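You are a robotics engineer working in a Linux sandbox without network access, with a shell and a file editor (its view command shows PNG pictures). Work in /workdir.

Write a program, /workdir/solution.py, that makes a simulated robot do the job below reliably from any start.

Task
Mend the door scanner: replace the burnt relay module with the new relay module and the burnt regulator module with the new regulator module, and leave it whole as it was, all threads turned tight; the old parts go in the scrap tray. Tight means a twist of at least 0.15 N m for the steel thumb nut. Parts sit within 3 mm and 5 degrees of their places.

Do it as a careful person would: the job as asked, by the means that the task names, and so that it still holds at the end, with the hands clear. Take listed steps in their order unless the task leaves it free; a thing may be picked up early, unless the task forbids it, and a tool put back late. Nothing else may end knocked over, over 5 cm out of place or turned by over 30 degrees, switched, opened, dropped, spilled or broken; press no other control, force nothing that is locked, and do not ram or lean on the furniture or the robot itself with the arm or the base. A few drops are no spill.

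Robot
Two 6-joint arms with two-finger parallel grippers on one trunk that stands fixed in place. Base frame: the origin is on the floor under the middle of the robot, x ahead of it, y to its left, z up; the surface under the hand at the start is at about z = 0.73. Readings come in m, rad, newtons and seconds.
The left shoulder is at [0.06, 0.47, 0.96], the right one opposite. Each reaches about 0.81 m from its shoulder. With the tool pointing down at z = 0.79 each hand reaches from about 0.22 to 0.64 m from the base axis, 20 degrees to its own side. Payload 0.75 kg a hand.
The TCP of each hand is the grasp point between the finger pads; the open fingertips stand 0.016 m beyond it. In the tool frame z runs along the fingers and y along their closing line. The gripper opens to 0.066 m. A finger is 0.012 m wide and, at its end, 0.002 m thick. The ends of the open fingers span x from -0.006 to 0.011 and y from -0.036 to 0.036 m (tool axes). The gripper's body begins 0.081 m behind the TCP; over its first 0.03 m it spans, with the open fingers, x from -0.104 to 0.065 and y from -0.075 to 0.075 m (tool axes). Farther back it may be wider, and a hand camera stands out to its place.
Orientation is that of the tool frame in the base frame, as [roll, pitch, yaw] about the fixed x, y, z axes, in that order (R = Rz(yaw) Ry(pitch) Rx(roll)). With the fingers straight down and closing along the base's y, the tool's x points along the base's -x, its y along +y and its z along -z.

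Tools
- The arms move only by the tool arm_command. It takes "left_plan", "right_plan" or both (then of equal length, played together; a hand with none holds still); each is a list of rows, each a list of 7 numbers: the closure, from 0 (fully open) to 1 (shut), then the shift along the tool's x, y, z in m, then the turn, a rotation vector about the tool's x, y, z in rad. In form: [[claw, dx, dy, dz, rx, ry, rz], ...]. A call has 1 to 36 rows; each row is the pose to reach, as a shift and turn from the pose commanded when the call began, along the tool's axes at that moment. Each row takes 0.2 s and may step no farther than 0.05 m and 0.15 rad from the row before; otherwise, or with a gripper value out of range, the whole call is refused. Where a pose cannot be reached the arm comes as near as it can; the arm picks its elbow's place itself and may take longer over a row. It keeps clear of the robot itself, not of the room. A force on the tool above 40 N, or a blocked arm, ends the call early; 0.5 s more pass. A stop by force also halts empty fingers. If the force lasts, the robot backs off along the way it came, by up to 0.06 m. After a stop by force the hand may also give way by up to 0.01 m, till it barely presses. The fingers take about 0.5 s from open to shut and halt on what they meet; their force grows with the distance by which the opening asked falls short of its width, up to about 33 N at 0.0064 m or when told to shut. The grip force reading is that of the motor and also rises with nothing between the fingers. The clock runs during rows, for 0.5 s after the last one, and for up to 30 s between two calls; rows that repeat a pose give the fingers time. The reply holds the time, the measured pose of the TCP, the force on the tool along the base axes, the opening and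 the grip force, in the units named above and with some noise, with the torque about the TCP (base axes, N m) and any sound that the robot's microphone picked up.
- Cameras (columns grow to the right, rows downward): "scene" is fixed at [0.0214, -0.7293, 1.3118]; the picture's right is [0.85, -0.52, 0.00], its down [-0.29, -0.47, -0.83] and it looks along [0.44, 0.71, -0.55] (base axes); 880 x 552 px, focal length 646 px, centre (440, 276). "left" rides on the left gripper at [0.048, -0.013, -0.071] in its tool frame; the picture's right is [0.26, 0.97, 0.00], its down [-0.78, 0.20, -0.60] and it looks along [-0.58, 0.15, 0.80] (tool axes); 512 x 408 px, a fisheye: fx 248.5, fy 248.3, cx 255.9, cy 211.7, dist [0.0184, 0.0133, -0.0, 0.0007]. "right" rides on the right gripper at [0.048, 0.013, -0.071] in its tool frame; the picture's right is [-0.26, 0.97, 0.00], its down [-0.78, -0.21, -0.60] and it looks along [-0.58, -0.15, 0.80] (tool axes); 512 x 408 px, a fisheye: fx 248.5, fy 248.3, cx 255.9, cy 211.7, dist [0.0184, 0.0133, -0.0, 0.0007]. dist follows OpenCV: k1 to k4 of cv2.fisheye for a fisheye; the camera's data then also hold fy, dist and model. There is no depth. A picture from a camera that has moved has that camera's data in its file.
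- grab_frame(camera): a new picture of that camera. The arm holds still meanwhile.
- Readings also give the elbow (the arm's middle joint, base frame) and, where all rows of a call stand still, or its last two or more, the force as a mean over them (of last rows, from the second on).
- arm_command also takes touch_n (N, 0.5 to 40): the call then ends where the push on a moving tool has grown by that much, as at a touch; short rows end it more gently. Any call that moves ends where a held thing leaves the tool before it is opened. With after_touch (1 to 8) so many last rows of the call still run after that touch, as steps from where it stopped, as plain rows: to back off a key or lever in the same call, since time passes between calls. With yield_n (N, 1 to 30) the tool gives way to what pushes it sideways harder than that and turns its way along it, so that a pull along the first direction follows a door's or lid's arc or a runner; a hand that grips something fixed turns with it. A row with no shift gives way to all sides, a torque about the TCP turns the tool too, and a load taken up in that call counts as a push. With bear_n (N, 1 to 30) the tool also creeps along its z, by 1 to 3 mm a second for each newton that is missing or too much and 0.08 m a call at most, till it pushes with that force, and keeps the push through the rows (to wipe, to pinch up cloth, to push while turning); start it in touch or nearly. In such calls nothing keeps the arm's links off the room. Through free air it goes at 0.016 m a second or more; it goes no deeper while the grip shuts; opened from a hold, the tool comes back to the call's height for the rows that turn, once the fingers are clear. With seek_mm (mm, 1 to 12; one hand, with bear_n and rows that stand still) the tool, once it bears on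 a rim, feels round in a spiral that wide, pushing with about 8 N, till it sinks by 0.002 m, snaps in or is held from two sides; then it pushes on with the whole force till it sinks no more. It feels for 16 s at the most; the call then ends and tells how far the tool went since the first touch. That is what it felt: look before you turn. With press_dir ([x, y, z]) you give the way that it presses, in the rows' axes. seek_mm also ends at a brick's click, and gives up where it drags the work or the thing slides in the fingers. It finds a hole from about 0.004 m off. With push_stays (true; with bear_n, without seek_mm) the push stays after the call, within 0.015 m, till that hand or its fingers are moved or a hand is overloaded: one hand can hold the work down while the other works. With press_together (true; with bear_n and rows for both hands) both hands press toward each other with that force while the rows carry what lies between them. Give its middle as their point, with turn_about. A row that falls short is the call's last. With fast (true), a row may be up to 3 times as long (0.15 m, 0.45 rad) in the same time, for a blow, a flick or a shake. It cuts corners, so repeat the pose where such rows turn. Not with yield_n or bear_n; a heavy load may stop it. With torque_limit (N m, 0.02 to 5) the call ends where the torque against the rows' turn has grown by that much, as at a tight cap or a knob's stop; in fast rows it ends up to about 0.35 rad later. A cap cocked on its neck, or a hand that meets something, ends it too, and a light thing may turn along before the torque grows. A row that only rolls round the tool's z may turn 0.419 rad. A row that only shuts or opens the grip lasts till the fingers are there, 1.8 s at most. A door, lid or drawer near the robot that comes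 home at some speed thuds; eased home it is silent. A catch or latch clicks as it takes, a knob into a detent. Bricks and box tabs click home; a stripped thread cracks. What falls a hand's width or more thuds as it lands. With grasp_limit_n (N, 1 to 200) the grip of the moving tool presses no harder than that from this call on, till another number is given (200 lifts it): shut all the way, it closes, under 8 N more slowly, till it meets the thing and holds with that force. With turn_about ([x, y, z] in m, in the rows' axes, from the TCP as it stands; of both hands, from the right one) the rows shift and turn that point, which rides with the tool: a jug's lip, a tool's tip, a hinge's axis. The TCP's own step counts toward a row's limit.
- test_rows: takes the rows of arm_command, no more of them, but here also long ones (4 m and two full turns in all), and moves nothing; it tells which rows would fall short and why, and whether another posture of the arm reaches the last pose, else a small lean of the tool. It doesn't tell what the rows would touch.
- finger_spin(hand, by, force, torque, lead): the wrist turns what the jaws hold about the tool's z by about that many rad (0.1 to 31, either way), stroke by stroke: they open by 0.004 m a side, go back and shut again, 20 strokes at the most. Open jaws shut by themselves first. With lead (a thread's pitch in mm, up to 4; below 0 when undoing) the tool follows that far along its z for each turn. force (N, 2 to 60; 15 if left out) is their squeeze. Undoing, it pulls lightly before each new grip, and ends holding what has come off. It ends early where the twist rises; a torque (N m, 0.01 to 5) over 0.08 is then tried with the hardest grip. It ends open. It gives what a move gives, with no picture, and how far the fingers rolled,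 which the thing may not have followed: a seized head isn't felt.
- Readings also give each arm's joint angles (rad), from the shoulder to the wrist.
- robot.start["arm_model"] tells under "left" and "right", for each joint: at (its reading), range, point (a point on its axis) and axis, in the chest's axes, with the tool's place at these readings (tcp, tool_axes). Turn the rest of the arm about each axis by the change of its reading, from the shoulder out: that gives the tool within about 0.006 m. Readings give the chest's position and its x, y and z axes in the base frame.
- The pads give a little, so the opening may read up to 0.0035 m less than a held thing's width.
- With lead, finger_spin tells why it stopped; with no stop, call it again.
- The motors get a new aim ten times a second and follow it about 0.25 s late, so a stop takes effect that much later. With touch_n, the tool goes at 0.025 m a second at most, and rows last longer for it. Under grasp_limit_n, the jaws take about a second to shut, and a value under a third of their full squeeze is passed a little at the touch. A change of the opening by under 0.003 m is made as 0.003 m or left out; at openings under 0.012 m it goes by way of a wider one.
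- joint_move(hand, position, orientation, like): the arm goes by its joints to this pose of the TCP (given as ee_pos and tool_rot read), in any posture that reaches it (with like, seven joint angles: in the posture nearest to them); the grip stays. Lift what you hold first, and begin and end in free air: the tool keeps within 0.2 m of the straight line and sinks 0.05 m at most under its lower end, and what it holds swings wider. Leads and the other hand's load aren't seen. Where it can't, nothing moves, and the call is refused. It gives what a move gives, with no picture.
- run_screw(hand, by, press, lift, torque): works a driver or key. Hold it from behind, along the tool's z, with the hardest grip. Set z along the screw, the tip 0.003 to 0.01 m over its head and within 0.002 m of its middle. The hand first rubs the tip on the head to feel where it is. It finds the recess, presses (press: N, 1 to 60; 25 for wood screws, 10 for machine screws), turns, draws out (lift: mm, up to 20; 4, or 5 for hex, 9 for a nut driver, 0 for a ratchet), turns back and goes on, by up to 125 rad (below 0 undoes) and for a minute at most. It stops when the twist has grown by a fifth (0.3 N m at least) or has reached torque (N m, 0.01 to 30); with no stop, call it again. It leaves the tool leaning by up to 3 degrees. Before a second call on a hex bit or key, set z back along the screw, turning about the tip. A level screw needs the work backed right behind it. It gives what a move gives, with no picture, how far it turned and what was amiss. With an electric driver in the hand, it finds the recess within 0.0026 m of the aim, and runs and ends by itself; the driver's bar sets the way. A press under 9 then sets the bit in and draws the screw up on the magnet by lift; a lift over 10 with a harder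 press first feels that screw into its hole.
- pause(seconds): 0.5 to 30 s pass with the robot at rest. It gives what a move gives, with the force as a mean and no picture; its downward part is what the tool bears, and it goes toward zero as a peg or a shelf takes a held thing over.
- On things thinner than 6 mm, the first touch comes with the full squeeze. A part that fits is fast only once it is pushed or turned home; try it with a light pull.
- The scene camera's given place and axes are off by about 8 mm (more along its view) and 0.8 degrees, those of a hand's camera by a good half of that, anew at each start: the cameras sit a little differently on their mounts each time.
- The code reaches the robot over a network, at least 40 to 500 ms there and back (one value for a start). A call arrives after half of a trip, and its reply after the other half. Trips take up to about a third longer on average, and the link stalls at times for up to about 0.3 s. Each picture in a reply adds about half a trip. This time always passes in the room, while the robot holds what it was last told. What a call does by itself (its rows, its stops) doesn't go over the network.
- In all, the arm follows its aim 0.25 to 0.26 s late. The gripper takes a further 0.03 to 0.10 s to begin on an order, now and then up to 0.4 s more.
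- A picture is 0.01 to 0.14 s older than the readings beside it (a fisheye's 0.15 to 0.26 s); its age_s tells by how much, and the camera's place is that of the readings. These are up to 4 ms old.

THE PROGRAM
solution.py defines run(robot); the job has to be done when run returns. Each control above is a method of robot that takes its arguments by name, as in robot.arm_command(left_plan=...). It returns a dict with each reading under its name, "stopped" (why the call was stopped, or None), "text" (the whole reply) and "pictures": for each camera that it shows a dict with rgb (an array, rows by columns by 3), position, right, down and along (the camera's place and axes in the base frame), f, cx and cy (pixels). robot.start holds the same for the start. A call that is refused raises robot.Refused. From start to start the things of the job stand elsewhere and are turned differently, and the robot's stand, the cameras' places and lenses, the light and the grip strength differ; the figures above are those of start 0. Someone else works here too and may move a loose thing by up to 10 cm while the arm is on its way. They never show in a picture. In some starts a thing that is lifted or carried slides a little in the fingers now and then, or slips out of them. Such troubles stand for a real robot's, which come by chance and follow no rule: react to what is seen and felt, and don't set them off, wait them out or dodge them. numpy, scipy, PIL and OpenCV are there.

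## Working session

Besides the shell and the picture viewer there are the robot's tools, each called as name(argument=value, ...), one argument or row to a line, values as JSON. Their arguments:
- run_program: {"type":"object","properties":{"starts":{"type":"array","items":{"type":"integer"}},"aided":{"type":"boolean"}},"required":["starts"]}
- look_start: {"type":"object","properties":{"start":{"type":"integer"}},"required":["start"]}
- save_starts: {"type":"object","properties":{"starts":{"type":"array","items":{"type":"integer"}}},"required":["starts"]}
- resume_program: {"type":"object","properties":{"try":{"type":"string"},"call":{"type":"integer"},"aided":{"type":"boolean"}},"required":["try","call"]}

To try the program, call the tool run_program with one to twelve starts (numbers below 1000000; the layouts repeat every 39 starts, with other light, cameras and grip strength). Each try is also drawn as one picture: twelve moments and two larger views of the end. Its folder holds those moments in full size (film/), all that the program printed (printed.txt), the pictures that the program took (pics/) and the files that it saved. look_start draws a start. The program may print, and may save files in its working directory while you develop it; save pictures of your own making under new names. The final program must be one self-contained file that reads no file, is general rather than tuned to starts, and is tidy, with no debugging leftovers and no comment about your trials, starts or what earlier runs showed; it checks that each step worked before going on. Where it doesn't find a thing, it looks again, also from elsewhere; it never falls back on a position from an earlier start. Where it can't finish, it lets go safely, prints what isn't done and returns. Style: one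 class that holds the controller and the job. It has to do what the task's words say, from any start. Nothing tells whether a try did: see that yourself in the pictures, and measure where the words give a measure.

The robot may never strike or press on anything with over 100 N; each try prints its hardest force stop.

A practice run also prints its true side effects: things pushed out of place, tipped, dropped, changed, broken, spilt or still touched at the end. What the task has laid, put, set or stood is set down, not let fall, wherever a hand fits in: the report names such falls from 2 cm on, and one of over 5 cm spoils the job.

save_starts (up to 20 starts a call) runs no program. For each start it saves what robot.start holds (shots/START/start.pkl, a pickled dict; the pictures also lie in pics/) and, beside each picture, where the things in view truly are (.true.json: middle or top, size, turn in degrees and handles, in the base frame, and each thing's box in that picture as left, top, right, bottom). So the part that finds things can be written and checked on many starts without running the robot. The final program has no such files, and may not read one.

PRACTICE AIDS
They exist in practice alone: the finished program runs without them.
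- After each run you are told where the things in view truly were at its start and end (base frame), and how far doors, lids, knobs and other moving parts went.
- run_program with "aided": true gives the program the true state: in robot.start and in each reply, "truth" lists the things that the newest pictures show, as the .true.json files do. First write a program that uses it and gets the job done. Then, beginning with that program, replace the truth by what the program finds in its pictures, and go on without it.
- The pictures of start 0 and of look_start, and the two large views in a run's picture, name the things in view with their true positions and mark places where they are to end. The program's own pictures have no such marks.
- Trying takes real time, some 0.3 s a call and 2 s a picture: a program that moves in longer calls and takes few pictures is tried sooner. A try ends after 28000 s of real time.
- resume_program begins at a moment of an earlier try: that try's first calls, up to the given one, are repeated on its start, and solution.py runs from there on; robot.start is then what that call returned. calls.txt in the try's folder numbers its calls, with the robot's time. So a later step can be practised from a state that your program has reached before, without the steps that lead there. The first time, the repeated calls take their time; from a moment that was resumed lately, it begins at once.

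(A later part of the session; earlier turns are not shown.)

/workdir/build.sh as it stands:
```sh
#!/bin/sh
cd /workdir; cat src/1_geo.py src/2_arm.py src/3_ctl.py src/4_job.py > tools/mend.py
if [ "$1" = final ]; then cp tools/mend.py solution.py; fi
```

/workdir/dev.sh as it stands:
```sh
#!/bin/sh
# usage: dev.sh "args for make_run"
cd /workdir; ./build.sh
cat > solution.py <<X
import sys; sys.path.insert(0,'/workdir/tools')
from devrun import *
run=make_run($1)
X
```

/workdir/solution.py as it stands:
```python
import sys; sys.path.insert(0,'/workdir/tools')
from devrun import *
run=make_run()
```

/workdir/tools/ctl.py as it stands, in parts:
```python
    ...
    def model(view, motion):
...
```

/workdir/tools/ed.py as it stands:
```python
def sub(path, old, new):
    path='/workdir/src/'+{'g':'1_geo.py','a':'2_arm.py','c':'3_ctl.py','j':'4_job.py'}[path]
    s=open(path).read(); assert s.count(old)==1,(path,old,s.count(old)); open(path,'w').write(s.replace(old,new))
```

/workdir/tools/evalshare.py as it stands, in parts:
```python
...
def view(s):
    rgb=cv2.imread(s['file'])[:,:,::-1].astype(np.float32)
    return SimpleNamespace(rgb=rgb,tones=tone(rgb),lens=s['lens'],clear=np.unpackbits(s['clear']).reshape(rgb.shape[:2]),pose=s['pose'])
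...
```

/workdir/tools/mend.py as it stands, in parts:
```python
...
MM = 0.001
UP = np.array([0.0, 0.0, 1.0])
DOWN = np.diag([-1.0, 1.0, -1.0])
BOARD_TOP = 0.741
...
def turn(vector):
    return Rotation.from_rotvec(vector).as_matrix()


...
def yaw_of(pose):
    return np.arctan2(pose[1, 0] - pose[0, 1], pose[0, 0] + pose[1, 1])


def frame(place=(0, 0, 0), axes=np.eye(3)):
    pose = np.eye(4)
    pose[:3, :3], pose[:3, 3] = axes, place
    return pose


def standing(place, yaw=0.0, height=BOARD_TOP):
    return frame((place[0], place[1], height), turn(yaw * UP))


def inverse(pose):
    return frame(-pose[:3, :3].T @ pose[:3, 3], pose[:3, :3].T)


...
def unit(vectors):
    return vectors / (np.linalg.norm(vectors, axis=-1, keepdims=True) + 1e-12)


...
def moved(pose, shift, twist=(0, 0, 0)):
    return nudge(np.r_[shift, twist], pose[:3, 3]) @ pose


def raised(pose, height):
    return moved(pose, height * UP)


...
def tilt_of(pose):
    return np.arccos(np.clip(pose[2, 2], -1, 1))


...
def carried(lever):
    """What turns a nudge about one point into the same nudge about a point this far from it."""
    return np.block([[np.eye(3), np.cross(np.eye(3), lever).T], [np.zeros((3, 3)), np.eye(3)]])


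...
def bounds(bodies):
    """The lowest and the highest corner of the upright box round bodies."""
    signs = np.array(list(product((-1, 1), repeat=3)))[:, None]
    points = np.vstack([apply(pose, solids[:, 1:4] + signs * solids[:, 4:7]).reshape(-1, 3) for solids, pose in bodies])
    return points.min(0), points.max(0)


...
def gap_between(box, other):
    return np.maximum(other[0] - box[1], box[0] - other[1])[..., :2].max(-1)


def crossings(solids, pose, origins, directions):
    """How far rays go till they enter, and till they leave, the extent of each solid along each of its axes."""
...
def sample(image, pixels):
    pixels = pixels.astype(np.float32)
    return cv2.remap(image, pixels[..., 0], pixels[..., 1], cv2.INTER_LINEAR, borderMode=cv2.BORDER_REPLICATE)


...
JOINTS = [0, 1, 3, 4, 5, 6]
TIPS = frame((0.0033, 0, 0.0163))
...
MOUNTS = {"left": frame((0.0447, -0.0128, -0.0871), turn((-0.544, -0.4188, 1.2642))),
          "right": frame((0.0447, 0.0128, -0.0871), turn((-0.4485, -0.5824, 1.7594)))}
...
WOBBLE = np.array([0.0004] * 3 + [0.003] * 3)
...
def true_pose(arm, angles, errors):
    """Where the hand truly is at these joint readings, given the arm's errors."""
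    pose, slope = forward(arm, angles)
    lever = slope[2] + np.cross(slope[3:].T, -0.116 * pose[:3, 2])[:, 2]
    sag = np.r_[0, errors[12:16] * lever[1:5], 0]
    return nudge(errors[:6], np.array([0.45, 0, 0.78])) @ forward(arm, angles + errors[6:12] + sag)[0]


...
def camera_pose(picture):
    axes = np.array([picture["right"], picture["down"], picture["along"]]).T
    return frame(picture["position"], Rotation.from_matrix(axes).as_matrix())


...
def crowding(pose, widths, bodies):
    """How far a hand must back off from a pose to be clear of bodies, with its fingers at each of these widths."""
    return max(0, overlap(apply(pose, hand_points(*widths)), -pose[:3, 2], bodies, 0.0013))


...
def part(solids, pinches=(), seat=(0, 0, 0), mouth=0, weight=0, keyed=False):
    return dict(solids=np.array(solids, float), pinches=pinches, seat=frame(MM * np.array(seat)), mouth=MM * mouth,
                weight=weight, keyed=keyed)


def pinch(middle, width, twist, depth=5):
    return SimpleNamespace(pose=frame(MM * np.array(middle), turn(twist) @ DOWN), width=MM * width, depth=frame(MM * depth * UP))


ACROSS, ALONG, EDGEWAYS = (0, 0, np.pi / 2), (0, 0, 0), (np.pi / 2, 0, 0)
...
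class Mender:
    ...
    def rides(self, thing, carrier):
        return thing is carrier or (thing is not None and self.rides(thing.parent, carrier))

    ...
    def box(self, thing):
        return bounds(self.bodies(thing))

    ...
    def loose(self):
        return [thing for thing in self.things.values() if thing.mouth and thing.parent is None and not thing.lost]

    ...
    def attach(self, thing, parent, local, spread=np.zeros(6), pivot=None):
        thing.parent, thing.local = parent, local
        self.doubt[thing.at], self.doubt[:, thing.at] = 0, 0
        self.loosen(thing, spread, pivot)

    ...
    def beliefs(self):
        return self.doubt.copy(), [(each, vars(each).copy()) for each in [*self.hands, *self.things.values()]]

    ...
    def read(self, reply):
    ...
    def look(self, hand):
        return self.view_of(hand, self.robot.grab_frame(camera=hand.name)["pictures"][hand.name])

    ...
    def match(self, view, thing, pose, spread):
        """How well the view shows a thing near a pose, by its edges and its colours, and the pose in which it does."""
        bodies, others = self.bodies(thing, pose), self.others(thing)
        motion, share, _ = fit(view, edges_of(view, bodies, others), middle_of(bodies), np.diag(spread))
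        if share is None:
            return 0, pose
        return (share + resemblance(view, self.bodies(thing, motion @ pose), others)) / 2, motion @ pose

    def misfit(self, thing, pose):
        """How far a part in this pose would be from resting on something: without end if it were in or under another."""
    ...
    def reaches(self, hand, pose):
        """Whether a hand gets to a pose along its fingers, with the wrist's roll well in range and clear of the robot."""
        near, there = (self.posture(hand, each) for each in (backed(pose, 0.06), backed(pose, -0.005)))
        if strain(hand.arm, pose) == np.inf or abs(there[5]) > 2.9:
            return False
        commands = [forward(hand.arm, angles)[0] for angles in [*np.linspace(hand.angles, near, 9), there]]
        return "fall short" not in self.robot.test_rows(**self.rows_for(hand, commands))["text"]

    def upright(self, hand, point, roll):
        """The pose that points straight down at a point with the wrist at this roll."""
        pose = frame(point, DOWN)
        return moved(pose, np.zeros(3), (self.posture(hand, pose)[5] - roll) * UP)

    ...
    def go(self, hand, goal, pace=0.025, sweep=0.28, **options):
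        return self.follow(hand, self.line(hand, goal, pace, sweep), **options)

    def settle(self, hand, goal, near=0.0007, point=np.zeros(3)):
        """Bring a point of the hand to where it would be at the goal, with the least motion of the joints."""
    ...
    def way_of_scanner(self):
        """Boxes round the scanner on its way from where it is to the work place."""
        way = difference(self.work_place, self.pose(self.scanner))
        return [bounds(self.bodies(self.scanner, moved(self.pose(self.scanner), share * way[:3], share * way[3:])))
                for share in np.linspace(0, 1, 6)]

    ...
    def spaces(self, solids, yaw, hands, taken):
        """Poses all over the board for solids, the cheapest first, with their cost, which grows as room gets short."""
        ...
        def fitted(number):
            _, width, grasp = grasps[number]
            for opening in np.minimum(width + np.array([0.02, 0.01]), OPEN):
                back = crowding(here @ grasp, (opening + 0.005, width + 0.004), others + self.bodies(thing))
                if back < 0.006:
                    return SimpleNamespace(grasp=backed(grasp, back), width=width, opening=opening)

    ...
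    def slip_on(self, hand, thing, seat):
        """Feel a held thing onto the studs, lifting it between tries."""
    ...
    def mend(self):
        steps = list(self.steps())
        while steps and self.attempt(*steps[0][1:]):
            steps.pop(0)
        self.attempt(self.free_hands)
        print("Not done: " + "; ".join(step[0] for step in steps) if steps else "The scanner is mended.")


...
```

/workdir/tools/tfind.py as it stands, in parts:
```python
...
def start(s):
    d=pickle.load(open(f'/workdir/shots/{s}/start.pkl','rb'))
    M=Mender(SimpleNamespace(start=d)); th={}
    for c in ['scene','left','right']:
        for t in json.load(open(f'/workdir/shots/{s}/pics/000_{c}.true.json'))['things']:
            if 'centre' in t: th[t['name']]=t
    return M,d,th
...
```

```bash
cd /workdir && cp -r src backup/src_049b && cp tools/mend.py backup/mend_049b.py && cat > /tmp/e1.py <<'EOF'
from ed import sub
sub('g','''        near, far = crossings(solids, pose, points[np.linalg.norm(np.cross(points - pose[:3, 3], way), axis=1) < size], way[None])
''','''        passing = np.linalg.norm(np.cross(points - pose[:3, 3], way), axis=1) < size
        near, far = crossings(solids, pose, points[passing], way[None])
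''')
sub('g','''    without, expected, seen = (unit((each - each.mean(0)).ravel()) for each in (*tones, sample(view.tones, pixels[None])[0]))
''','''    tones.append(sample(view.tones, pixels[None])[0])
    without, expected, seen = (unit((each - each.mean(0)).ravel()) for each in tones)
''')
sub('g','''    tones = sample(cv2.GaussianBlur(view.tones, (0, 0), 0.3 * view.lens["f"] * cell / (view.pose[2, 3] - height)), pixels)
''','''    blur = 0.3 * view.lens["f"] * cell / (view.pose[2, 3] - height)
    tones = sample(cv2.GaussianBlur(view.tones, (0, 0), blur), pixels)
''')
sub('a','''FINGER_HULLS = [MM * np.array([(5.7, 0, 0.7), (5.7, 2, 0.7), (-5.3, 0, 0.7), (-28, 6, -66), (16, 23, -51), (16, 4, -51)]),
                MM * np.array([(x, y, z) for x, z in ((15, -40), (22, -49), (21, -62), (7, -94), (-27, -94), (-27, -66))
                               for y in (3, 30)])]
''','''FINGER_HULLS = [
    MM * np.array([(5.7, 0, 0.7), (5.7, 2, 0.7), (-5.3, 0, 0.7), (-28, 6, -66), (16, 23, -51), (16, 4, -51)]),
    MM * np.array([(x, y, z) for x, z in ((15, -40), (22, -49), (21, -62), (7, -94), (-27, -94), (-27, -66))
                   for y in (3, 30)])]
''')
sub('a','''"""How badly these poses suit an arm: without end if they are too far or too near, or the wrist can't bend to them."""''',
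 '''"""How badly these poses suit an arm: without end if they are too far, too near or bend the wrist too much."""''')
sub('a','''    return np.where((reach < 0.582) & (room > 0.22) & (bend.imag < 0.05) & (np.abs(bend.real - 0.23) < 0.73), cost, np.inf)
''','''    possible = (reach < 0.582) & (room > 0.22) & (bend.imag < 0.05) & (np.abs(bend.real - 0.23) < 0.73)
    return np.where(possible, cost, np.inf)
''')
sub('a','''"""Cost, width and pose of each way to put the fingers on these pinches, leaning about their line by up to so much."""''',
 '''"""Cost, width and pose of each way to put the fingers on these pinches, leaning by up to so much."""''')
sub('a','''    return [(0.3 * (each is not pinches[0]), each.width, each.pose @ frame(axes=turn(flip * UP) @ turn((0, by, 0))) @ each.depth)
            for each, flip, by in product(pinches, (0, np.pi), leans)]
''','''    turns = [frame(axes=turn(flip * UP) @ turn((0, by, 0))) for flip, by in product((0, np.pi), leans)]
    return [(0.3 * (each is not pinches[0]), each.width, each.pose @ turned @ each.depth)
            for each, turned in product(pinches, turns)]
''')
sub('a','''    return SimpleNamespace(pose=frame(MM * np.array(middle), turn(twist) @ DOWN), width=MM * width, depth=frame(MM * depth * UP))
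''','''    return SimpleNamespace(pose=frame(MM * np.array(middle), turn(twist) @ DOWN), width=MM * width,
                           depth=frame(MM * depth * UP))
''')
sub('a','''    return part(solids, [top, pinch((0, 0, 8.8), along, ALONG), pinch((0, 0, 8.8), across, ACROSS)], (0, y, 10), 7.8, keyed=True)
''','''    pinches = [top, pinch((0, 0, 8.8), along, ALONG), pinch((0, 0, 8.8), across, ACROSS)]
    return part(solids, pinches, (0, y, 10), 7.8, keyed=True)
''')
sub('a','''# The work
AREA = np.array([[0.15, -0.55], [0.66, 0.55]])
BOARD = np.array([[-0.165, -0.39], [0.135, 0.39]])
WORK_X = 0.375
FLAT = np.array([1, 1, 0, 0, 0, 12.0])
IN_HAND = np.array([0.002, 0.0004, 0.0015, 0.012, 0.04, 0.012])
ANYHOW = np.array([0.01, 0.01, 0.01, 0.15, 0.15, 0.15])
SURE = 0.35
LIKELY = 0.45
PLAIN = 0.55
MARGIN = 0.012
ROLL = 2.8
LEAN = 0.48
STEEPEST = 1.15
EMPTY = 0.006
# How a fallen part may lie, the likeliest ways first, and how high over the board
RESTS = [(0, 0, 0), (0, 1.65, 0), (0, np.pi, 0), (0, 0.8, 0), (0, 2.4, 0), (0.5, 0, 0), (1.3, 0, 0), (2.4, 0, 0)]
LEVELS = [0, 0.03, 0.06]
FIRM, LIGHT = 200, 14
''','''
# The work

# Where things are looked for; where parts may be laid, as seen from the scanner; how far ahead both arms work well
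AREA = np.array([[0.15, -0.55], [0.66, 0.55]])
BOARD = np.array([[-0.165, -0.39], [0.135, 0.39]])
WORK_X = 0.375
# How a thing may be off, in shift and turn: on the board (for each m of shift), in the fingers and after a fall
FLAT = np.array([1, 1, 0, 0, 0, 12.0])
IN_HAND = np.array([0.002, 0.0004, 0.0015, 0.012, 0.04, 0.012])
ANYHOW = np.array([0.01, 0.01, 0.01, 0.15, 0.15, 0.15])
# How well a picture has to match: a thing where it is expected, a lost thing, and the scanner or tray from above
SURE, LIKELY, PLAIN = 0.35, 0.45, 0.55
# How a fallen part may lie, the likeliest ways first, and how high over the board
RESTS = [(0, 0, 0), (0, 1.65, 0), (0, np.pi, 0), (0, 0.8, 0), (0, 2.4, 0), (0.5, 0, 0), (1.3, 0, 0), (2.4, 0, 0)]
LEVELS = [0, 0.03, 0.06]
# The most that the wrist rolls, and that the hand leans at the scanner and in setting a fallen part down
ROLL, LEAN, STEEPEST = 2.8, 0.48, 1.15
# The room kept over things on the way, the width under which the fingers are empty, and their squeeze in N
MARGIN = 0.012
EMPTY = 0.006
FIRM, LIGHT = 200, 14
''')
sub('c','''            hand.skew = camera_pose(robot.start["pictures"][hand.name])[:3, 3] - (hand.reading @ MOUNTS[hand.name])[:3, 3]
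''','''            hand.skew = (camera_pose(robot.start["pictures"][hand.name]) - hand.reading @ MOUNTS[hand.name])[:3, 3]
''')
sub('c','''        arm = SimpleNamespace(rest=signs * np.array(model["at"])[JOINTS], points=points, signs=signs, tips=chest @ tool @ TIPS,
                              axes=signs[:, None] * unit(np.array(model["axis"])[JOINTS] @ chest[:3, :3].T))
''','''        axes = signs[:, None] * unit(np.array(model["axis"])[JOINTS] @ chest[:3, :3].T)
        arm = SimpleNamespace(rest=signs * np.array(model["at"])[JOINTS], points=points, axes=axes, signs=signs,
                              tips=chest @ tool @ TIPS)
''')
sub('c','''"""Fit the edges of what rides on an item to the view, correct all that this tells of and return the share found.

        If that share is too small, nothing is corrected and 0 is returned.''','''"""Fit the edges of what rides on an item to the view and correct all that this tells of.

        Returns the share of the edges found; if that is too small, nothing is corrected and 0 is returned.''')
sub('c','''        wobble = carried(pivot - true_pose(hand.arm, view.angles, hand.errors)[:3, 3]) * WOBBLE * (0.2 if self.rides(item, hand) else 1)
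''','''        lever = pivot - true_pose(hand.arm, view.angles, hand.errors)[:3, 3]
        wobble = carried(lever) * WOBBLE * (0.2 if self.rides(item, hand) else 1)
''')
sub('c','''"""How far a part in this pose would be from resting on something: without end if it were in or under another."""''',
'''"""How far a part in this pose would be from resting on something: without end if it were in another."""''')
sub('c','''            poses = [*islice((pose for pose in poses if self.misfit(thing, pose) < 0.02), 8), last, seat, raised(seat, thing.mouth)]
''','''            resting = (pose for pose in poses if self.misfit(thing, pose) < 0.02)
            poses = [*islice(resting, 8), last, seat, raised(seat, thing.mouth)]
''')
sub('c','''        return sorted((each for each in found if not thing.mouth or self.misfit(thing, each[1]) < 0.02), key=first_of, reverse=True)
''','''        found = [(score, pose) for score, pose in found if not thing.mouth or self.misfit(thing, pose) < 0.02]
        return sorted(found, key=first_of, reverse=True)
''')
sub('c','''"""Whether a hand gets to a pose along its fingers, with the wrist's roll well in range and clear of the robot."""''',
'''"""Whether a hand gets to a pose along its fingers, clear of the robot and with the wrist's roll in range."""''')
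sub('j','''            self.attach(thing, None, standing(pose[:3, 3] + ray * (BOARD_TOP - pose[2, 3]) / ray[2], yaw_of(pose)), 0.015 * FLAT)
''','''            on_board = pose[:3, 3] + ray * (BOARD_TOP - pose[2, 3]) / ray[2]
            self.attach(thing, None, standing(on_board, yaw_of(pose)), 0.015 * FLAT)
''')
sub('j','''                trials.append((np.average(scores, weights=(2, 2, 1, 1)) - 10 * self.misfit(thing, self.pose(thing)), self.beliefs()))
''','''                score = np.average(scores, weights=(2, 2, 1, 1)) - 10 * self.misfit(thing, self.pose(thing))
                trials.append((score, self.beliefs()))
''')
sub('j','''        if thing.name.startswith("burnt") and np.all(np.abs(bounds([(thing.solids, in_tray)])) < (0.053, 0.078, 0.045)):
            self.attach(thing, self.tray, in_tray)
        elif thing.name.endswith("nut") and tilt_of(on_scanner) < 0.2 and np.all(np.abs(on_scanner[:3, 3]) < (0.003, 0.003, 0.009)):
''','''        on_stud = tilt_of(on_scanner) < 0.2 and np.all(np.abs(on_scanner[:3, 3]) < (0.003, 0.003, 0.009))
        if thing.name.startswith("burnt") and np.all(np.abs(bounds([(thing.solids, in_tray)])) < (0.053, 0.078, 0.045)):
            self.attach(thing, self.tray, in_tray)
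        elif thing.name.endswith("nut") and on_stud:
''')
sub('j','''        score, pose = self.match(self.look(hand), self.scanner, self.pose(self.scanner), [0.003, 0.003, 0.003, 0.05, 0.05, 0.04])
''','''        spread = [0.003, 0.003, 0.003, 0.05, 0.05, 0.04]
        score, pose = self.match(self.look(hand), self.scanner, self.pose(self.scanner), spread)
''')
sub('j','''        costs = np.linalg.norm(places - self.work_place[:3, 3], axis=1) - 2 * np.minimum(room, 0.01) - 50 * np.minimum(room, 0)
''','''        ways = np.linalg.norm(places - self.work_place[:3, 3], axis=1)
        costs = ways - 2 * np.minimum(room, 0.01) - 50 * np.minimum(room, 0)
''')
sub('j','''                taken += [bounds([(each.solids, pose)]) for _, pose in islice(self.spaces(each.solids, 0, hands, taken), 1)]
''','''                best = islice(self.spaces(each.solids, 0, hands, taken), 1)
                taken += [bounds([(each.solids, pose)]) for _, pose in best]
''')
sub('j','''                    options += [(each + price, number, hand, end) for each, (price, _), end in zip(costs, goals, ends) if each < np.inf]
''','''                    options += [(each + price, number, hand, end)
                                for each, (price, _), end in zip(costs, goals, ends) if each < np.inf]
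''')
sub('j','''            if all(crowding(pose, [fitted(number).width + 0.02], others) < 0.002 and self.reaches(hand, pose) for pose in poses):
''','''            widths = [fitted(number).width + 0.02]
            if all(crowding(pose, widths, others) < 0.002 and self.reaches(hand, pose) for pose in poses):
''')
sub('j','''"""Carry a held thing to a place, lower it till it stands and let go; if it is tilted, look how it comes to lie."""''',
'''"""Carry a held thing to a place, lower it till it stands, let go and look how it has come to lie."""''')
sub('j','''        gaps = [gap_between(self.box(thing), self.box(each)) for each in [*self.loose(), self.tray] if each is not thing]
        gaps += [gap_between(self.box(thing), box) - 0.018 for box in self.way_of_scanner()[1:]]
''','''        own = self.box(thing)
        gaps = [gap_between(own, self.box(each)) for each in [*self.loose(), self.tray] if each is not thing]
        gaps += [gap_between(own, box) - 0.018 for box in self.way_of_scanner()[1:]]
''')
sub('j','''        self.settle(hand, moved(goal, 0.002 * slant / slant[2]) @ inverse(thing.local), near=0.0005, point=thing.local[:3, 3])
''','''        over = moved(goal, 0.002 * slant / slant[2])
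        self.settle(hand, over @ inverse(thing.local), near=0.0005, point=thing.local[:3, 3])
''')
sub('j','''        self.go(hand, raised(self.pose(self.scanner) @ thing.seat, -0.001) @ inverse(thing.local), pace=0.005, free=False)
''','''        goal = raised(self.pose(self.scanner) @ thing.seat, -0.001)
        self.go(hand, goal @ inverse(thing.local), pace=0.005, free=False)
''')
sub('j','''        self.slip_on(hand, nut, inverse(self.pose(self.scanner)) @ frame(stud, (self.upright(hand, stud, -ROLL) @ nut.local)[:3, :3]))
''','''        axes = (self.upright(hand, stud, -ROLL) @ nut.local)[:3, :3]
        self.slip_on(hand, nut, inverse(self.pose(self.scanner)) @ frame(stud, axes))
''')
sub('j','except (RuntimeError, self.robot.Refused) as trouble','except (RuntimeError, ValueError, self.robot.Refused) as trouble')
EOF
./py /tmp/e1.py && ./build.sh && awk 'length>120{print FILENAME":"FNR": "$0}' src/*.py
cat > tools/unused.py <<'EOF'
import ast,re,sys
src=open('/workdir/tools/mend.py').read(); t=ast.parse(src)
names=set()
for n in ast.walk(t):
    if isinstance(n,(ast.FunctionDef,ast.ClassDef)): names.add(n.name)
    if isinstance(n,(ast.Import,ast.ImportFrom)):
        for a in n.names: names.add(a.asname or a.name)
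for n in t.body:
    if isinstance(n,ast.Assign):
        for x in ast.walk(n.targets[0]):
            if isinstance(x,ast.Name): names.add(x.id)
loads={}
for n in ast.walk(t):
    k=n.id if isinstance(n,ast.Name) and isinstance(n.ctx,ast.Load) else n.attr if isinstance(n,ast.Attribute) and isinstance(n.ctx,ast.Load) else None
    if k: loads[k]=loads.get(k,0)+1
print('unused',[n for n in names if n not in loads])
for f in ast.walk(t):
    if isinstance(f,ast.FunctionDef):
        st={x.id for x in ast.walk(f) if isinstance(x,ast.Name) and isinstance(x.ctx,ast.Store)}|{a.arg for a in f.args.args}
        ld={x.id for x in ast.walk(f) if isinstance(x,ast.Name) and isinstance(x.ctx,ast.Load)}
        if st-ld-{'_','self'}: print(f.name,st-ld)
stores={n.attr for n in ast.walk(t) if isinstance(n,ast.Attribute) and isinstance(n.ctx,ast.Store)}|{k.arg for n in ast.walk(t) if isinstance(n,ast.Call) and getattr(n.func,'id','') in('SimpleNamespace','dict') for k in n.keywords if k.arg}
print('attrs',[s for s in stores if s not in loads])
EOF
./py tools/unused.py
```

```text
unused ['run', '__init__']
attrs ['orientation', 'like', 'position']
```

```bash
cd /workdir && ./build.sh final && cp solution.py backup/solution_050.py && ./py -c "import ast;ast.parse(open('solution.py').read())" && wc -l solution.py
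```

```text
1683 solution.py
```

run_program(
  starts=[104,105,106,107,108,109,110,111,112,113,114,115],
)

```text
start 104: the program ran to its end; ended at 1307 s after 877 calls; force stops 0; side effects: none; picture: runs/050_start104/film.png
truly, at the start (base frame, m): scanner cover middle [0.468, 0.085, 0.774], turned -90.0 degrees; new relay module middle [0.299, 0.269, 0.753], turned 101.0 degrees; new regulator module middle [0.383, 0.383, 0.753], turned 73.0 degrees; steel thumb nut middle [0.468, 0.151, 0.808], turned -90.0 degrees; steel thumb nut middle [0.468, 0.019, 0.808], turned -90.0 degrees; door scrap top [0.379, -0.215, 0.745], turned -90.0 degrees; scrap tray middle [0.379, -0.215, 0.755], turned -90.0 degrees; scanner back plate middle [0.468, 0.085, 0.776], turned -90.0 degrees; grey project board middle [0.456, 0.085, 0.735], turned -90.0 degrees; leaflet middle [0.733, 0.07, 0.863], turned -90.0 degrees
truly, at the end (base frame, m): scanner cover middle [0.464, 0.089, 0.774], turned -91.0 degrees; steel thumb nut middle [0.464, 0.154, 0.808], turned -100.0 degrees; steel thumb nut middle [0.462, 0.022, 0.808], turned -44.0 degrees; burnt relay module middle [0.38, -0.179, 0.757], turned -90.0 degrees; burnt regulator module middle [0.381, -0.244, 0.757], turned -90.0 degrees; door scrap top [0.379, -0.215, 0.745], turned -90.0 degrees; scrap tray middle [0.379, -0.215, 0.755], turned -90.0 degrees; scanner back plate middle [0.463, 0.088, 0.776], turned -91.0 degrees; grey project board middle [0.456, 0.085, 0.735], turned -90.0 degrees
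The scanner is mended.

start 105: the program ran to its end; ended at 1544 s after 925 calls; force stops 0; side effects: none; picture: runs/050_start105/film.png
truly, at the start (base frame, m): scanner cover middle [0.468, 0.035, 0.774], turned -90.0 degrees; new relay module middle [0.446, 0.225, 0.753], turned 28.0 degrees; new regulator module middle [0.368, 0.356, 0.753], turned 117.0 degrees; steel thumb nut middle [0.468, 0.101, 0.808], turned -90.0 degrees; steel thumb nut middle [0.469, -0.031, 0.808], turned -90.0 degrees; door scrap top [0.379, -0.265, 0.745], turned -90.0 degrees; scanner back plate middle [0.468, 0.035, 0.776], turned -90.0 degrees; scrap tray middle [0.379, -0.265, 0.755], turned -90.0 degrees; grey project board middle [0.456, 0.035, 0.735], turned -90.0 degrees
truly, at the end (base frame, m): scanner cover middle [0.468, 0.036, 0.774], turned -89.0 degrees; steel thumb nut middle [0.467, 0.103, 0.808], turned -65.0 degrees; steel thumb nut middle [0.468, -0.029, 0.808], turned -48.0 degrees; burnt relay module middle [0.381, -0.232, 0.757], turned -91.0 degrees; burnt regulator module middle [0.378, -0.297, 0.757], turned -90.0 degrees; door scrap top [0.379, -0.265, 0.745], turned -90.0 degrees; scrap tray middle [0.379, -0.265, 0.755], turned -90.0 degrees; scanner back plate middle [0.467, 0.037, 0.776], turned -89.0 degrees; grey project board middle [0.456, 0.035, 0.735], turned -90.0 degrees
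Trouble: the left nut has slipped out of the fingers
Trouble: the cover isn't where it was
Trouble: the left nut has slipped out of the fingers
The scanner is mended.

start 106: the program ran to its end; ended at 1578 s after 936 calls; force stops 0; side effects: none; picture: runs/050_start106/film.png
truly, at the start (base frame, m): scanner cover middle [0.418, -0.065, 0.774], turned -90.0 degrees; new relay module middle [0.342, 0.042, 0.753], turned 171.0 degrees; new regulator module middle [0.36, 0.156, 0.753], turned 105.0 degrees; steel thumb nut middle [0.418, 0.001, 0.808], turned -90.0 degrees; steel thumb nut middle [0.418, -0.131, 0.808], turned -90.0 degrees; door scrap top [0.329, -0.365, 0.745], turned -90.0 degrees; scanner back plate middle [0.418, -0.065, 0.776], turned -90.0 degrees; grey project board middle [0.406, -0.065, 0.735], turned -90.0 degrees; scrap tray middle [0.329, -0.365, 0.755], turned -90.0 degrees; leaflet middle [0.685, -0.081, 0.863], turned -91.0 degrees
truly, at the end (base frame, m): scanner cover middle [0.418, -0.063, 0.774], turned -90.0 degrees; steel thumb nut middle [0.418, 0.003, 0.808], turned -114.0 degrees; steel thumb nut middle [0.418, -0.129, 0.808], turned -9.0 degrees; burnt relay module middle [0.331, -0.331, 0.757], turned -91.0 degrees; burnt regulator module middle [0.329, -0.395, 0.757], turned -90.0 degrees; door scrap top [0.329, -0.365, 0.745], turned -90.0 degrees; scrap tray middle [0.329, -0.365, 0.755], turned -90.0 degrees; scanner back plate middle [0.418, -0.063, 0.776], turned -90.0 degrees; grey project board middle [0.406, -0.065, 0.735], turned -90.0 degrees; leaflet middle [0.685, -0.081, 0.863], turned -91.0 degrees; blue plug middle [0.424, 0.692, 0.736], turned 90.0 degrees
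Trouble: something is in the way of the left hand
Trouble: the coil board isn't where it was
The scanner is mended.

start 107: the program ran to its end; ended at 1795 s after 978 calls; force stops 0; side effects: none; picture: runs/050_start107/film.png
truly, at the start (base frame, m): scanner cover middle [0.468, 0.035, 0.774], turned -90.0 degrees; new relay module middle [0.494, 0.217, 0.753], turned 42.0 degrees; new regulator module middle [0.302, 0.348, 0.753], turned -114.0 degrees; steel thumb nut middle [0.468, 0.101, 0.808], turned -90.0 degrees; steel thumb nut middle [0.469, -0.031, 0.808], turned -90.0 degrees; door scrap top [0.379, -0.265, 0.745], turned -90.0 degrees; scrap tray middle [0.379, -0.265, 0.755], turned -90.0 degrees; scanner back plate middle [0.468, 0.035, 0.776], turned -90.0 degrees; grey project board middle [0.456, 0.035, 0.735], turned -90.0 degrees
truly, at the end (base frame, m): scanner cover middle [0.468, 0.037, 0.774], turned -90.0 degrees; steel thumb nut middle [0.468, 0.103, 0.808], turned -102.0 degrees; steel thumb nut middle [0.468, -0.029, 0.808], turned -53.0 degrees; burnt relay module middle [0.379, -0.231, 0.757], turned -90.0 degrees; burnt regulator module middle [0.38, -0.295, 0.757], turned -90.0 degrees; door scrap top [0.379, -0.265, 0.745], turned -90.0 degrees; scrap tray middle [0.379, -0.265, 0.755], turned -90.0 degrees; scanner back plate middle [0.468, 0.037, 0.776], turned -90.0 degrees; grey project board middle [0.456, 0.035, 0.735], turned -90.0 degrees
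Trouble: the clamp sticks on the studs
Trouble: the right nut isn't where it was
The scanner is mended.

start 108: the program ran to its end; ended at 867 s after 583 calls; force stops 0; side effects: door plate was pushed out of place; picture: runs/050_start108/film.png
truly, at the start (base frame, m): scanner cover middle [0.468, -0.065, 0.774], turned -90.0 degrees; new relay module middle [0.337, 0.125, 0.753], turned 65.0 degrees; new regulator module middle [0.432, 0.145, 0.753], turned -109.0 degrees; steel thumb nut middle [0.468, 0.001, 0.808], turned -90.0 degrees; steel thumb nut middle [0.468, -0.131, 0.808], turned -90.0 degrees; door scrap top [0.379, -0.365, 0.745], turned -90.0 degrees; scanner back plate middle [0.468, -0.065, 0.776], turned -90.0 degrees; grey project board middle [0.456, -0.065, 0.735], turned -90.0 degrees; scrap tray middle [0.379, -0.365, 0.755], turned -90.0 degrees; leaflet middle [0.731, -0.073, 0.863], turned -90.0 degrees
truly, at the end (base frame, m): module clamp middle [0.484, -0.322, 0.76], turned -91.0 degrees; coil board middle [0.51, 0.13, 0.748], turned -90.0 degrees; scanner cover middle [0.493, -0.112, 0.768], turned -90.0 degrees; new relay module middle [0.372, 0.021, 0.763], turned -90.0 degrees; new regulator module middle [0.356, 0.168, 0.752], turned -135.0 degrees; steel thumb nut middle [0.424, 0.221, 0.748], turned 168.0 degrees; steel thumb nut middle [0.372, -0.178, 0.748], turned 144.0 degrees; burnt relay module middle [0.38, -0.331, 0.757], turned -91.0 degrees; burnt regulator module middle [0.378, -0.396, 0.757], turned -90.0 degrees; door scrap top [0.378, -0.365, 0.745], turned -90.0 degrees; scanner back plate middle [0.372, -0.007, 0.776], turned -90.0 degrees; scrap tray middle [0.378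, -0.365, 0.755], turned -90.0 degrees; grey project board middle [0.456, -0.065, 0.735], turned -90.0 degrees; leaflet middle [0.731, -0.073, 0.863], turned -90.0 degrees
Trouble: the new regulator isn't where it was
Trouble: the left hand fell short
Trouble: the left hand fell short
Trouble: the left hand fell short
Trouble: the left hand fell short
Trouble: the left hand fell short
Trouble: the left hand fell short
Trouble: the left hand fell short
Trouble: the left hand fell short
Trouble: the left hand fell short
Trouble: the left hand fell short
Trouble: the left hand fell short
Trouble: the left hand fell short
Trouble: the left hand fell short
Trouble: the left hand fell short
Trouble: the left hand fell short
Not done: plug in the new regulator; put the clamp back; put the coil board back; put the cover back; screw the left nut tight; screw the right nut tight; put the scanner back in its place

start 109: the program ran to its end; ended at 1352 s after 890 calls; force stops 0; side effects: none; picture: runs/050_start109/film.png
truly, at the start (base frame, m): scanner cover middle [0.418, -0.115, 0.774], turned -90.0 degrees; new relay module middle [0.267, 0.012, 0.753], turned 111.0 degrees; new regulator module middle [0.408, 0.11, 0.753], turned -52.0 degrees; steel thumb nut middle [0.418, -0.049, 0.808], turned -90.0 degrees; steel thumb nut middle [0.418, -0.181, 0.808], turned -90.0 degrees; door scrap top [0.329, -0.415, 0.745], turned -90.0 degrees; scanner back plate middle [0.418, -0.115, 0.776], turned -90.0 degrees; grey project board middle [0.406, -0.115, 0.735], turned -90.0 degrees; scrap tray middle [0.329, -0.415, 0.755], turned -90.0 degrees; leaflet middle [0.676, -0.115, 0.863], turned -90.0 degrees
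truly, at the end (base frame, m): scanner cover middle [0.42, -0.116, 0.774], turned -90.0 degrees; steel thumb nut middle [0.421, -0.049, 0.808], turned -130.0 degrees; steel thumb nut middle [0.42, -0.181, 0.808], turned -33.0 degrees; burnt relay module middle [0.33, -0.38, 0.757], turned -90.0 degrees; burnt regulator module middle [0.33, -0.448, 0.757], turned -91.0 degrees; door scrap top [0.33, -0.415, 0.745], turned -90.0 degrees; scrap tray middle [0.33, -0.415, 0.755], turned -90.0 degrees; scanner back plate middle [0.421, -0.115, 0.776], turned -90.0 degrees; grey project board middle [0.406, -0.115, 0.735], turned -90.0 degrees; leaflet middle [0.676, -0.115, 0.863], turned -90.0 degrees; blue plug middle [0.424, 0.642, 0.736], turned 90.0 degrees
The scanner is mended.

start 110: the program ran to its end; ended at 1367 s after 857 calls; force stops 0; side effects: none; picture: runs/050_start110/film.png
truly, at the start (base frame, m): scanner cover middle [0.468, 0.035, 0.774], turned -90.0 degrees; new relay module middle [0.303, 0.198, 0.753], turned -108.0 degrees; new regulator module middle [0.431, 0.261, 0.753], turned 154.0 degrees; steel thumb nut middle [0.468, 0.101, 0.808], turned -90.0 degrees; steel thumb nut middle [0.468, -0.031, 0.808], turned -90.0 degrees; door scrap top [0.379, -0.265, 0.745], turned -90.0 degrees; scrap tray middle [0.379, -0.265, 0.755], turned -90.0 degrees; scanner back plate middle [0.468, 0.035, 0.776], turned -90.0 degrees; grey project board middle [0.456, 0.035, 0.735], turned -90.0 degrees
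truly, at the end (base frame, m): scanner cover middle [0.469, 0.035, 0.774], turned -90.0 degrees; steel thumb nut middle [0.469, 0.101, 0.808], turned -115.0 degrees; steel thumb nut middle [0.469, -0.031, 0.808], turned -51.0 degrees; burnt relay module middle [0.379, -0.23, 0.757], turned -90.0 degrees; burnt regulator module middle [0.377, -0.295, 0.757], turned -90.0 degrees; door scrap top [0.379, -0.265, 0.745], turned -90.0 degrees; scrap tray middle [0.379, -0.265, 0.755], turned -90.0 degrees; scanner back plate middle [0.469, 0.035, 0.776], turned -90.0 degrees; grey project board middle [0.456, 0.035, 0.735], turned -90.0 degrees
The scanner is mended.

start 111: the program ran to its end; ended at 1311 s after 888 calls; force stops 0; side effects: none; picture: runs/050_start111/film.png
truly, at the start (base frame, m): scanner cover middle [0.418, -0.015, 0.774], turned -90.0 degrees; new relay module middle [0.36, 0.161, 0.753], turned -160.0 degrees; new regulator module middle [0.398, 0.288, 0.753], turned 180.0 degrees; steel thumb nut middle [0.418, 0.051, 0.808], turned -90.0 degrees; steel thumb nut middle [0.418, -0.081, 0.808], turned -90.0 degrees; door scrap top [0.329, -0.315, 0.745], turned -90.0 degrees; scrap tray middle [0.329, -0.315, 0.755], turned -90.0 degrees; scanner back plate middle [0.418, -0.015, 0.776], turned -90.0 degrees; grey project board middle [0.406, -0.015, 0.735], turned -90.0 degrees; leaflet middle [0.678, -0.01, 0.863], turned -90.0 degrees
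truly, at the end (base frame, m): scanner cover middle [0.417, -0.016, 0.774], turned -89.0 degrees; steel thumb nut middle [0.416, 0.049, 0.808], turned -127.0 degrees; steel thumb nut middle [0.419, -0.082, 0.808], turned -29.0 degrees; burnt relay module middle [0.331, -0.28, 0.757], turned -90.0 degrees; burnt regulator module middle [0.332, -0.347, 0.757], turned -90.0 degrees; door scrap top [0.329, -0.315, 0.745], turned -90.0 degrees; scrap tray middle [0.329, -0.315, 0.755], turned -90.0 degrees; scanner back plate middle [0.417, -0.016, 0.776], turned -89.0 degrees; grey project board middle [0.406, -0.015, 0.735], turned -90.0 degrees
The scanner is mended.

start 112: the program ran to its end; ended at 1724 s after 920 calls; force stops 0; side effects: none; picture: runs/050_start112/film.png
truly, at the start (base frame, m): scanner cover middle [0.468, 0.035, 0.774], turned -90.0 degrees; new relay module middle [0.332, 0.159, 0.753], turned -153.0 degrees; new regulator module middle [0.445, 0.284, 0.753], turned 143.0 degrees; steel thumb nut middle [0.468, 0.101, 0.808], turned -90.0 degrees; steel thumb nut middle [0.468, -0.031, 0.808], turned -90.0 degrees; door scrap top [0.379, -0.265, 0.745], turned -90.0 degrees; scrap tray middle [0.379, -0.265, 0.755], turned -90.0 degrees; scanner back plate middle [0.468, 0.035, 0.776], turned -90.0 degrees; grey project board middle [0.456, 0.035, 0.735], turned -90.0 degrees; leaflet middle [0.731, 0.047, 0.863], turned -91.0 degrees
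truly, at the end (base frame, m): scanner cover middle [0.465, 0.036, 0.774], turned -90.0 degrees; steel thumb nut middle [0.466, 0.102, 0.808], turned -108.0 degrees; steel thumb nut middle [0.466, -0.03, 0.808], turned -42.0 degrees; burnt relay module middle [0.379, -0.232, 0.757], turned -91.0 degrees; burnt regulator module middle [0.378, -0.297, 0.757], turned -90.0 degrees; door scrap top [0.379, -0.265, 0.745], turned -90.0 degrees; scrap tray middle [0.379, -0.265, 0.755], turned -90.0 degrees; scanner back plate middle [0.466, 0.036, 0.776], turned -90.0 degrees; grey project board middle [0.456, 0.035, 0.735], turned -90.0 degrees
Trouble: the coil board has slipped out of the fingers
The scanner is mended.

start 113: the program ran to its end; ended at 1503 s after 960 calls; force stops 0; side effects: none; picture: runs/050_start113/film.png
truly, at the start (base frame, m): scanner cover middle [0.518, 0.085, 0.774], turned -90.0 degrees; new relay module middle [0.401, 0.283, 0.753], turned -73.0 degrees; new regulator module middle [0.379, 0.381, 0.753], turned 117.0 degrees; steel thumb nut middle [0.518, 0.151, 0.808], turned -90.0 degrees; steel thumb nut middle [0.518, 0.019, 0.808], turned -90.0 degrees; door scrap top [0.429, -0.215, 0.745], turned -90.0 degrees; scanner back plate middle [0.518, 0.085, 0.776], turned -90.0 degrees; grey project board middle [0.506, 0.085, 0.735], turned -90.0 degrees; scrap tray middle [0.429, -0.215, 0.755], turned -90.0 degrees
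truly, at the end (base frame, m): scanner cover middle [0.516, 0.084, 0.774], turned -91.0 degrees; steel thumb nut middle [0.517, 0.15, 0.808], turned -105.0 degrees; steel thumb nut middle [0.514, 0.018, 0.808], turned -29.0 degrees; burnt relay module middle [0.427, -0.181, 0.757], turned -90.0 degrees; burnt regulator module middle [0.428, -0.247, 0.757], turned -91.0 degrees; door scrap top [0.428, -0.215, 0.745], turned -90.0 degrees; scrap tray middle [0.428, -0.215, 0.755], turned -90.0 degrees; scanner back plate middle [0.516, 0.084, 0.776], turned -91.0 degrees; grey project board middle [0.506, 0.085, 0.735], turned -90.0 degrees
Trouble: the clamp sticks on the studs
The scanner is mended.

start 114: the program ran to its end; ended at 1658 s after 923 calls; force stops 0; side effects: none; picture: runs/050_start114/film.png
truly, at the start (base frame, m): scanner cover middle [0.418, -0.065, 0.774], turned -90.0 degrees; new relay module middle [0.332, 0.018, 0.753], turned 13.0 degrees; new regulator module middle [0.376, 0.252, 0.753], turned 79.0 degrees; steel thumb nut middle [0.418, 0.001, 0.808], turned -90.0 degrees; steel thumb nut middle [0.418, -0.131, 0.808], turned -90.0 degrees; door scrap top [0.329, -0.365, 0.745], turned -90.0 degrees; scanner back plate middle [0.418, -0.065, 0.776], turned -90.0 degrees; grey project board middle [0.406, -0.065, 0.735], turned -90.0 degrees; scrap tray middle [0.329, -0.365, 0.755], turned -90.0 degrees; leaflet middle [0.681, -0.077, 0.863], turned -90.0 degrees
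truly, at the end (base frame, m): scanner cover middle [0.418, -0.064, 0.774], turned -90.0 degrees; steel thumb nut middle [0.416, 0.001, 0.808], turned -114.0 degrees; steel thumb nut middle [0.417, -0.131, 0.808], turned -33.0 degrees; burnt relay module middle [0.33, -0.333, 0.757], turned -91.0 degrees; burnt regulator module middle [0.328, -0.396, 0.757], turned -90.0 degrees; door scrap top [0.329, -0.365, 0.745], turned -90.0 degrees; scrap tray middle [0.329, -0.365, 0.755], turned -90.0 degrees; scanner back plate middle [0.417, -0.065, 0.776], turned -90.0 degrees; grey project board middle [0.406, -0.065, 0.735], turned -90.0 degrees; leaflet middle [0.681, -0.077, 0.863], turned -90.0 degrees; blue plug middle [0.424, 0.692, 0.736], turned 90.0 degrees
Trouble: the new relay isn't where it was
The scanner is mended.

start 115: the program ran to its end; ended at 1427 s after 959 calls; force stops 0; side effects: none; picture: runs/050_start115/film.png
truly, at the start (base frame, m): scanner cover middle [0.419, -0.015, 0.774], turned -90.0 degrees; new relay module middle [0.393, 0.115, 0.753], turned 166.0 degrees; new regulator module middle [0.297, 0.284, 0.753], turned 172.0 degrees; steel thumb nut middle [0.418, 0.051, 0.808], turned -90.0 degrees; steel thumb nut middle [0.419, -0.081, 0.808], turned -90.0 degrees; door scrap top [0.329, -0.315, 0.745], turned -90.0 degrees; scanner back plate middle [0.419, -0.015, 0.776], turned -90.0 degrees; grey project board middle [0.406, -0.015, 0.735], turned -90.0 degrees; scrap tray middle [0.329, -0.315, 0.755], turned -90.0 degrees; leaflet middle [0.683, -0.013, 0.863], turned -92.0 degrees
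truly, at the end (base frame, m): scanner cover middle [0.415, -0.017, 0.774], turned -90.0 degrees; steel thumb nut middle [0.415, 0.048, 0.808], turned -111.0 degrees; steel thumb nut middle [0.414, -0.084, 0.808], turned -9.0 degrees; burnt relay module middle [0.331, -0.279, 0.757], turned -90.0 degrees; burnt regulator module middle [0.331, -0.344, 0.757], turned -90.0 degrees; door scrap top [0.329, -0.314, 0.745], turned -90.0 degrees; scrap tray middle [0.329, -0.314, 0.755], turned -90.0 degrees; scanner back plate middle [0.415, -0.018, 0.776], turned -91.0 degrees; grey project board middle [0.406, -0.015, 0.735], turned -90.0 degrees
The scanner is mended.
```

View /workdir/runs/050_start108/film.png

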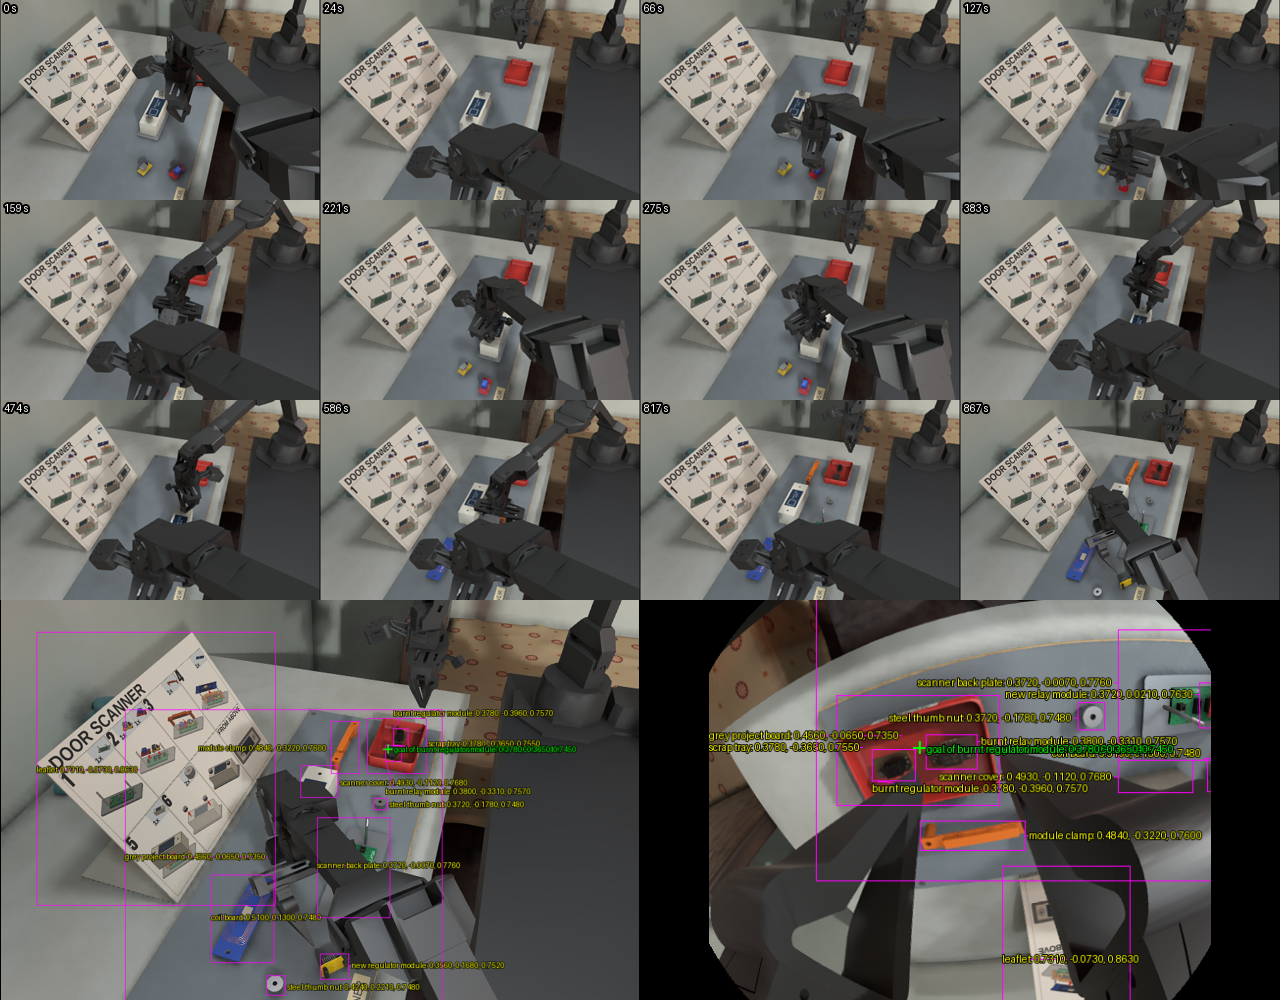

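```bash
cd /workdir && ls runs/050_start108 runs/050_start108/pics | tail -20; tail -75 runs/050_start108/calls.txt | cut -c1-260
```

```text
567_left.json
567_left.png
569_left.json
569_left.png
571_left.json
571_left.png
578_left.json
578_left.png
586_left.json
586_left.png
587_right.json
587_right.png
592_left.json
592_left.png
600_left.json
600_left.png
601_right.json
601_right.png
606_left.json
606_left.png
509 771.0 s arm_command
510 771.1 s grab_frame
511 772.3 s arm_command
512 773.9 s arm_command
513 775.7 s arm_command
514 777.3 s arm_command
515 778.1 s joint_move
516 778.9 s joint_move
517 778.9 s grab_frame
518 779.0 s grab_frame
519 781.8 s arm_command
520 781.8 s grab_frame
521 796.1 s arm_command
522 796.1 s grab_frame
523 799.0 s arm_command
524 799.0 s grab_frame
525 816.5 s arm_command
526 816.6 s test_rows
527 816.7 s test_rows
528 818.5 s arm_command
529 820.1 s arm_command
530 820.1 s grab_frame
531 821.0 s arm_command
532 822.0 s arm_command
533 823.6 s arm_command
534 825.4 s arm_command
535 827.0 s arm_command
536 827.8 s joint_move
537 828.5 s joint_move
538 828.6 s grab_frame
539 828.7 s grab_frame
540 829.1 s test_rows
541 829.1 s test_rows
542 831.0 s arm_command
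543 832.5 s arm_command
544 832.6 s grab_frame
545 833.5 s arm_command
546 834.4 s arm_command
547 836.0 s arm_command
548 837.8 s arm_command
549 839.4 s arm_command
550 840.1 s joint_move
551 840.9 s joint_move
552 841.0 s grab_frame
553 841.1 s grab_frame
554 841.5 s test_rows
555 841.5 s test_rows
556 843.4 s arm_command
557 845.0 s arm_command
558 845.1 s grab_frame
559 846.0 s arm_command
560 846.9 s arm_command
561 847.9 s arm_command
562 848.9 s arm_command
563 849.6 s arm_command
564 850.7 s arm_command
565 851.5 s arm_command
566 852.4 s arm_command
567 853.3 s arm_command
568 854.3 s arm_command
569 855.0 s arm_command
570 856.0 s arm_command
571 856.8 s arm_command
572 857.7 s arm_command
573 858.5 s arm_command
574 859.5 s arm_command
575 860.2 s arm_command
576 861.2 s arm_command
577 862.0 s arm_command
578 862.9 s arm_command
579 863.7 s arm_command
580 864.7 s arm_command
581 865.5 s arm_command
582 866.4 s arm_command
583 867.2 s arm_command
```

```bash
cd /workdir && ./dev.sh "" && cat solution.py; ls runs/050_start108/pics | tail -42 | grep png | tr '\n' ' '; cat runs/050_start108/pics/606_left.json
```

```text
import sys; sys.path.insert(0,'/workdir/tools')
from devrun import *
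run=make_run()
520_right.png 522_right.png 530_right.png 534_right.png 544_left.png 547_right.png 552_left.png 555_left.png 557_left.png 564_left.png 565_right.png 567_left.png 569_left.png 571_left.png 578_left.png 586_left.png 587_right.png 592_left.png 600_left.png 601_right.png 606_left.png {"position": [0.3775, 0.1279, 0.8833], "right": [0.5925, 0.7747, 0.2208], "down": [0.8055, -0.5734, -0.1496], "along": [0.0106, 0.2665, -0.9638], "f": 248.5, "cx": 255.9, "cy": 211.7, "fy": 248.3, "dist": [0.0184, 0.0133, -0.0, 0.0007], "model": "fisheye", "age_s": 0.237}
```

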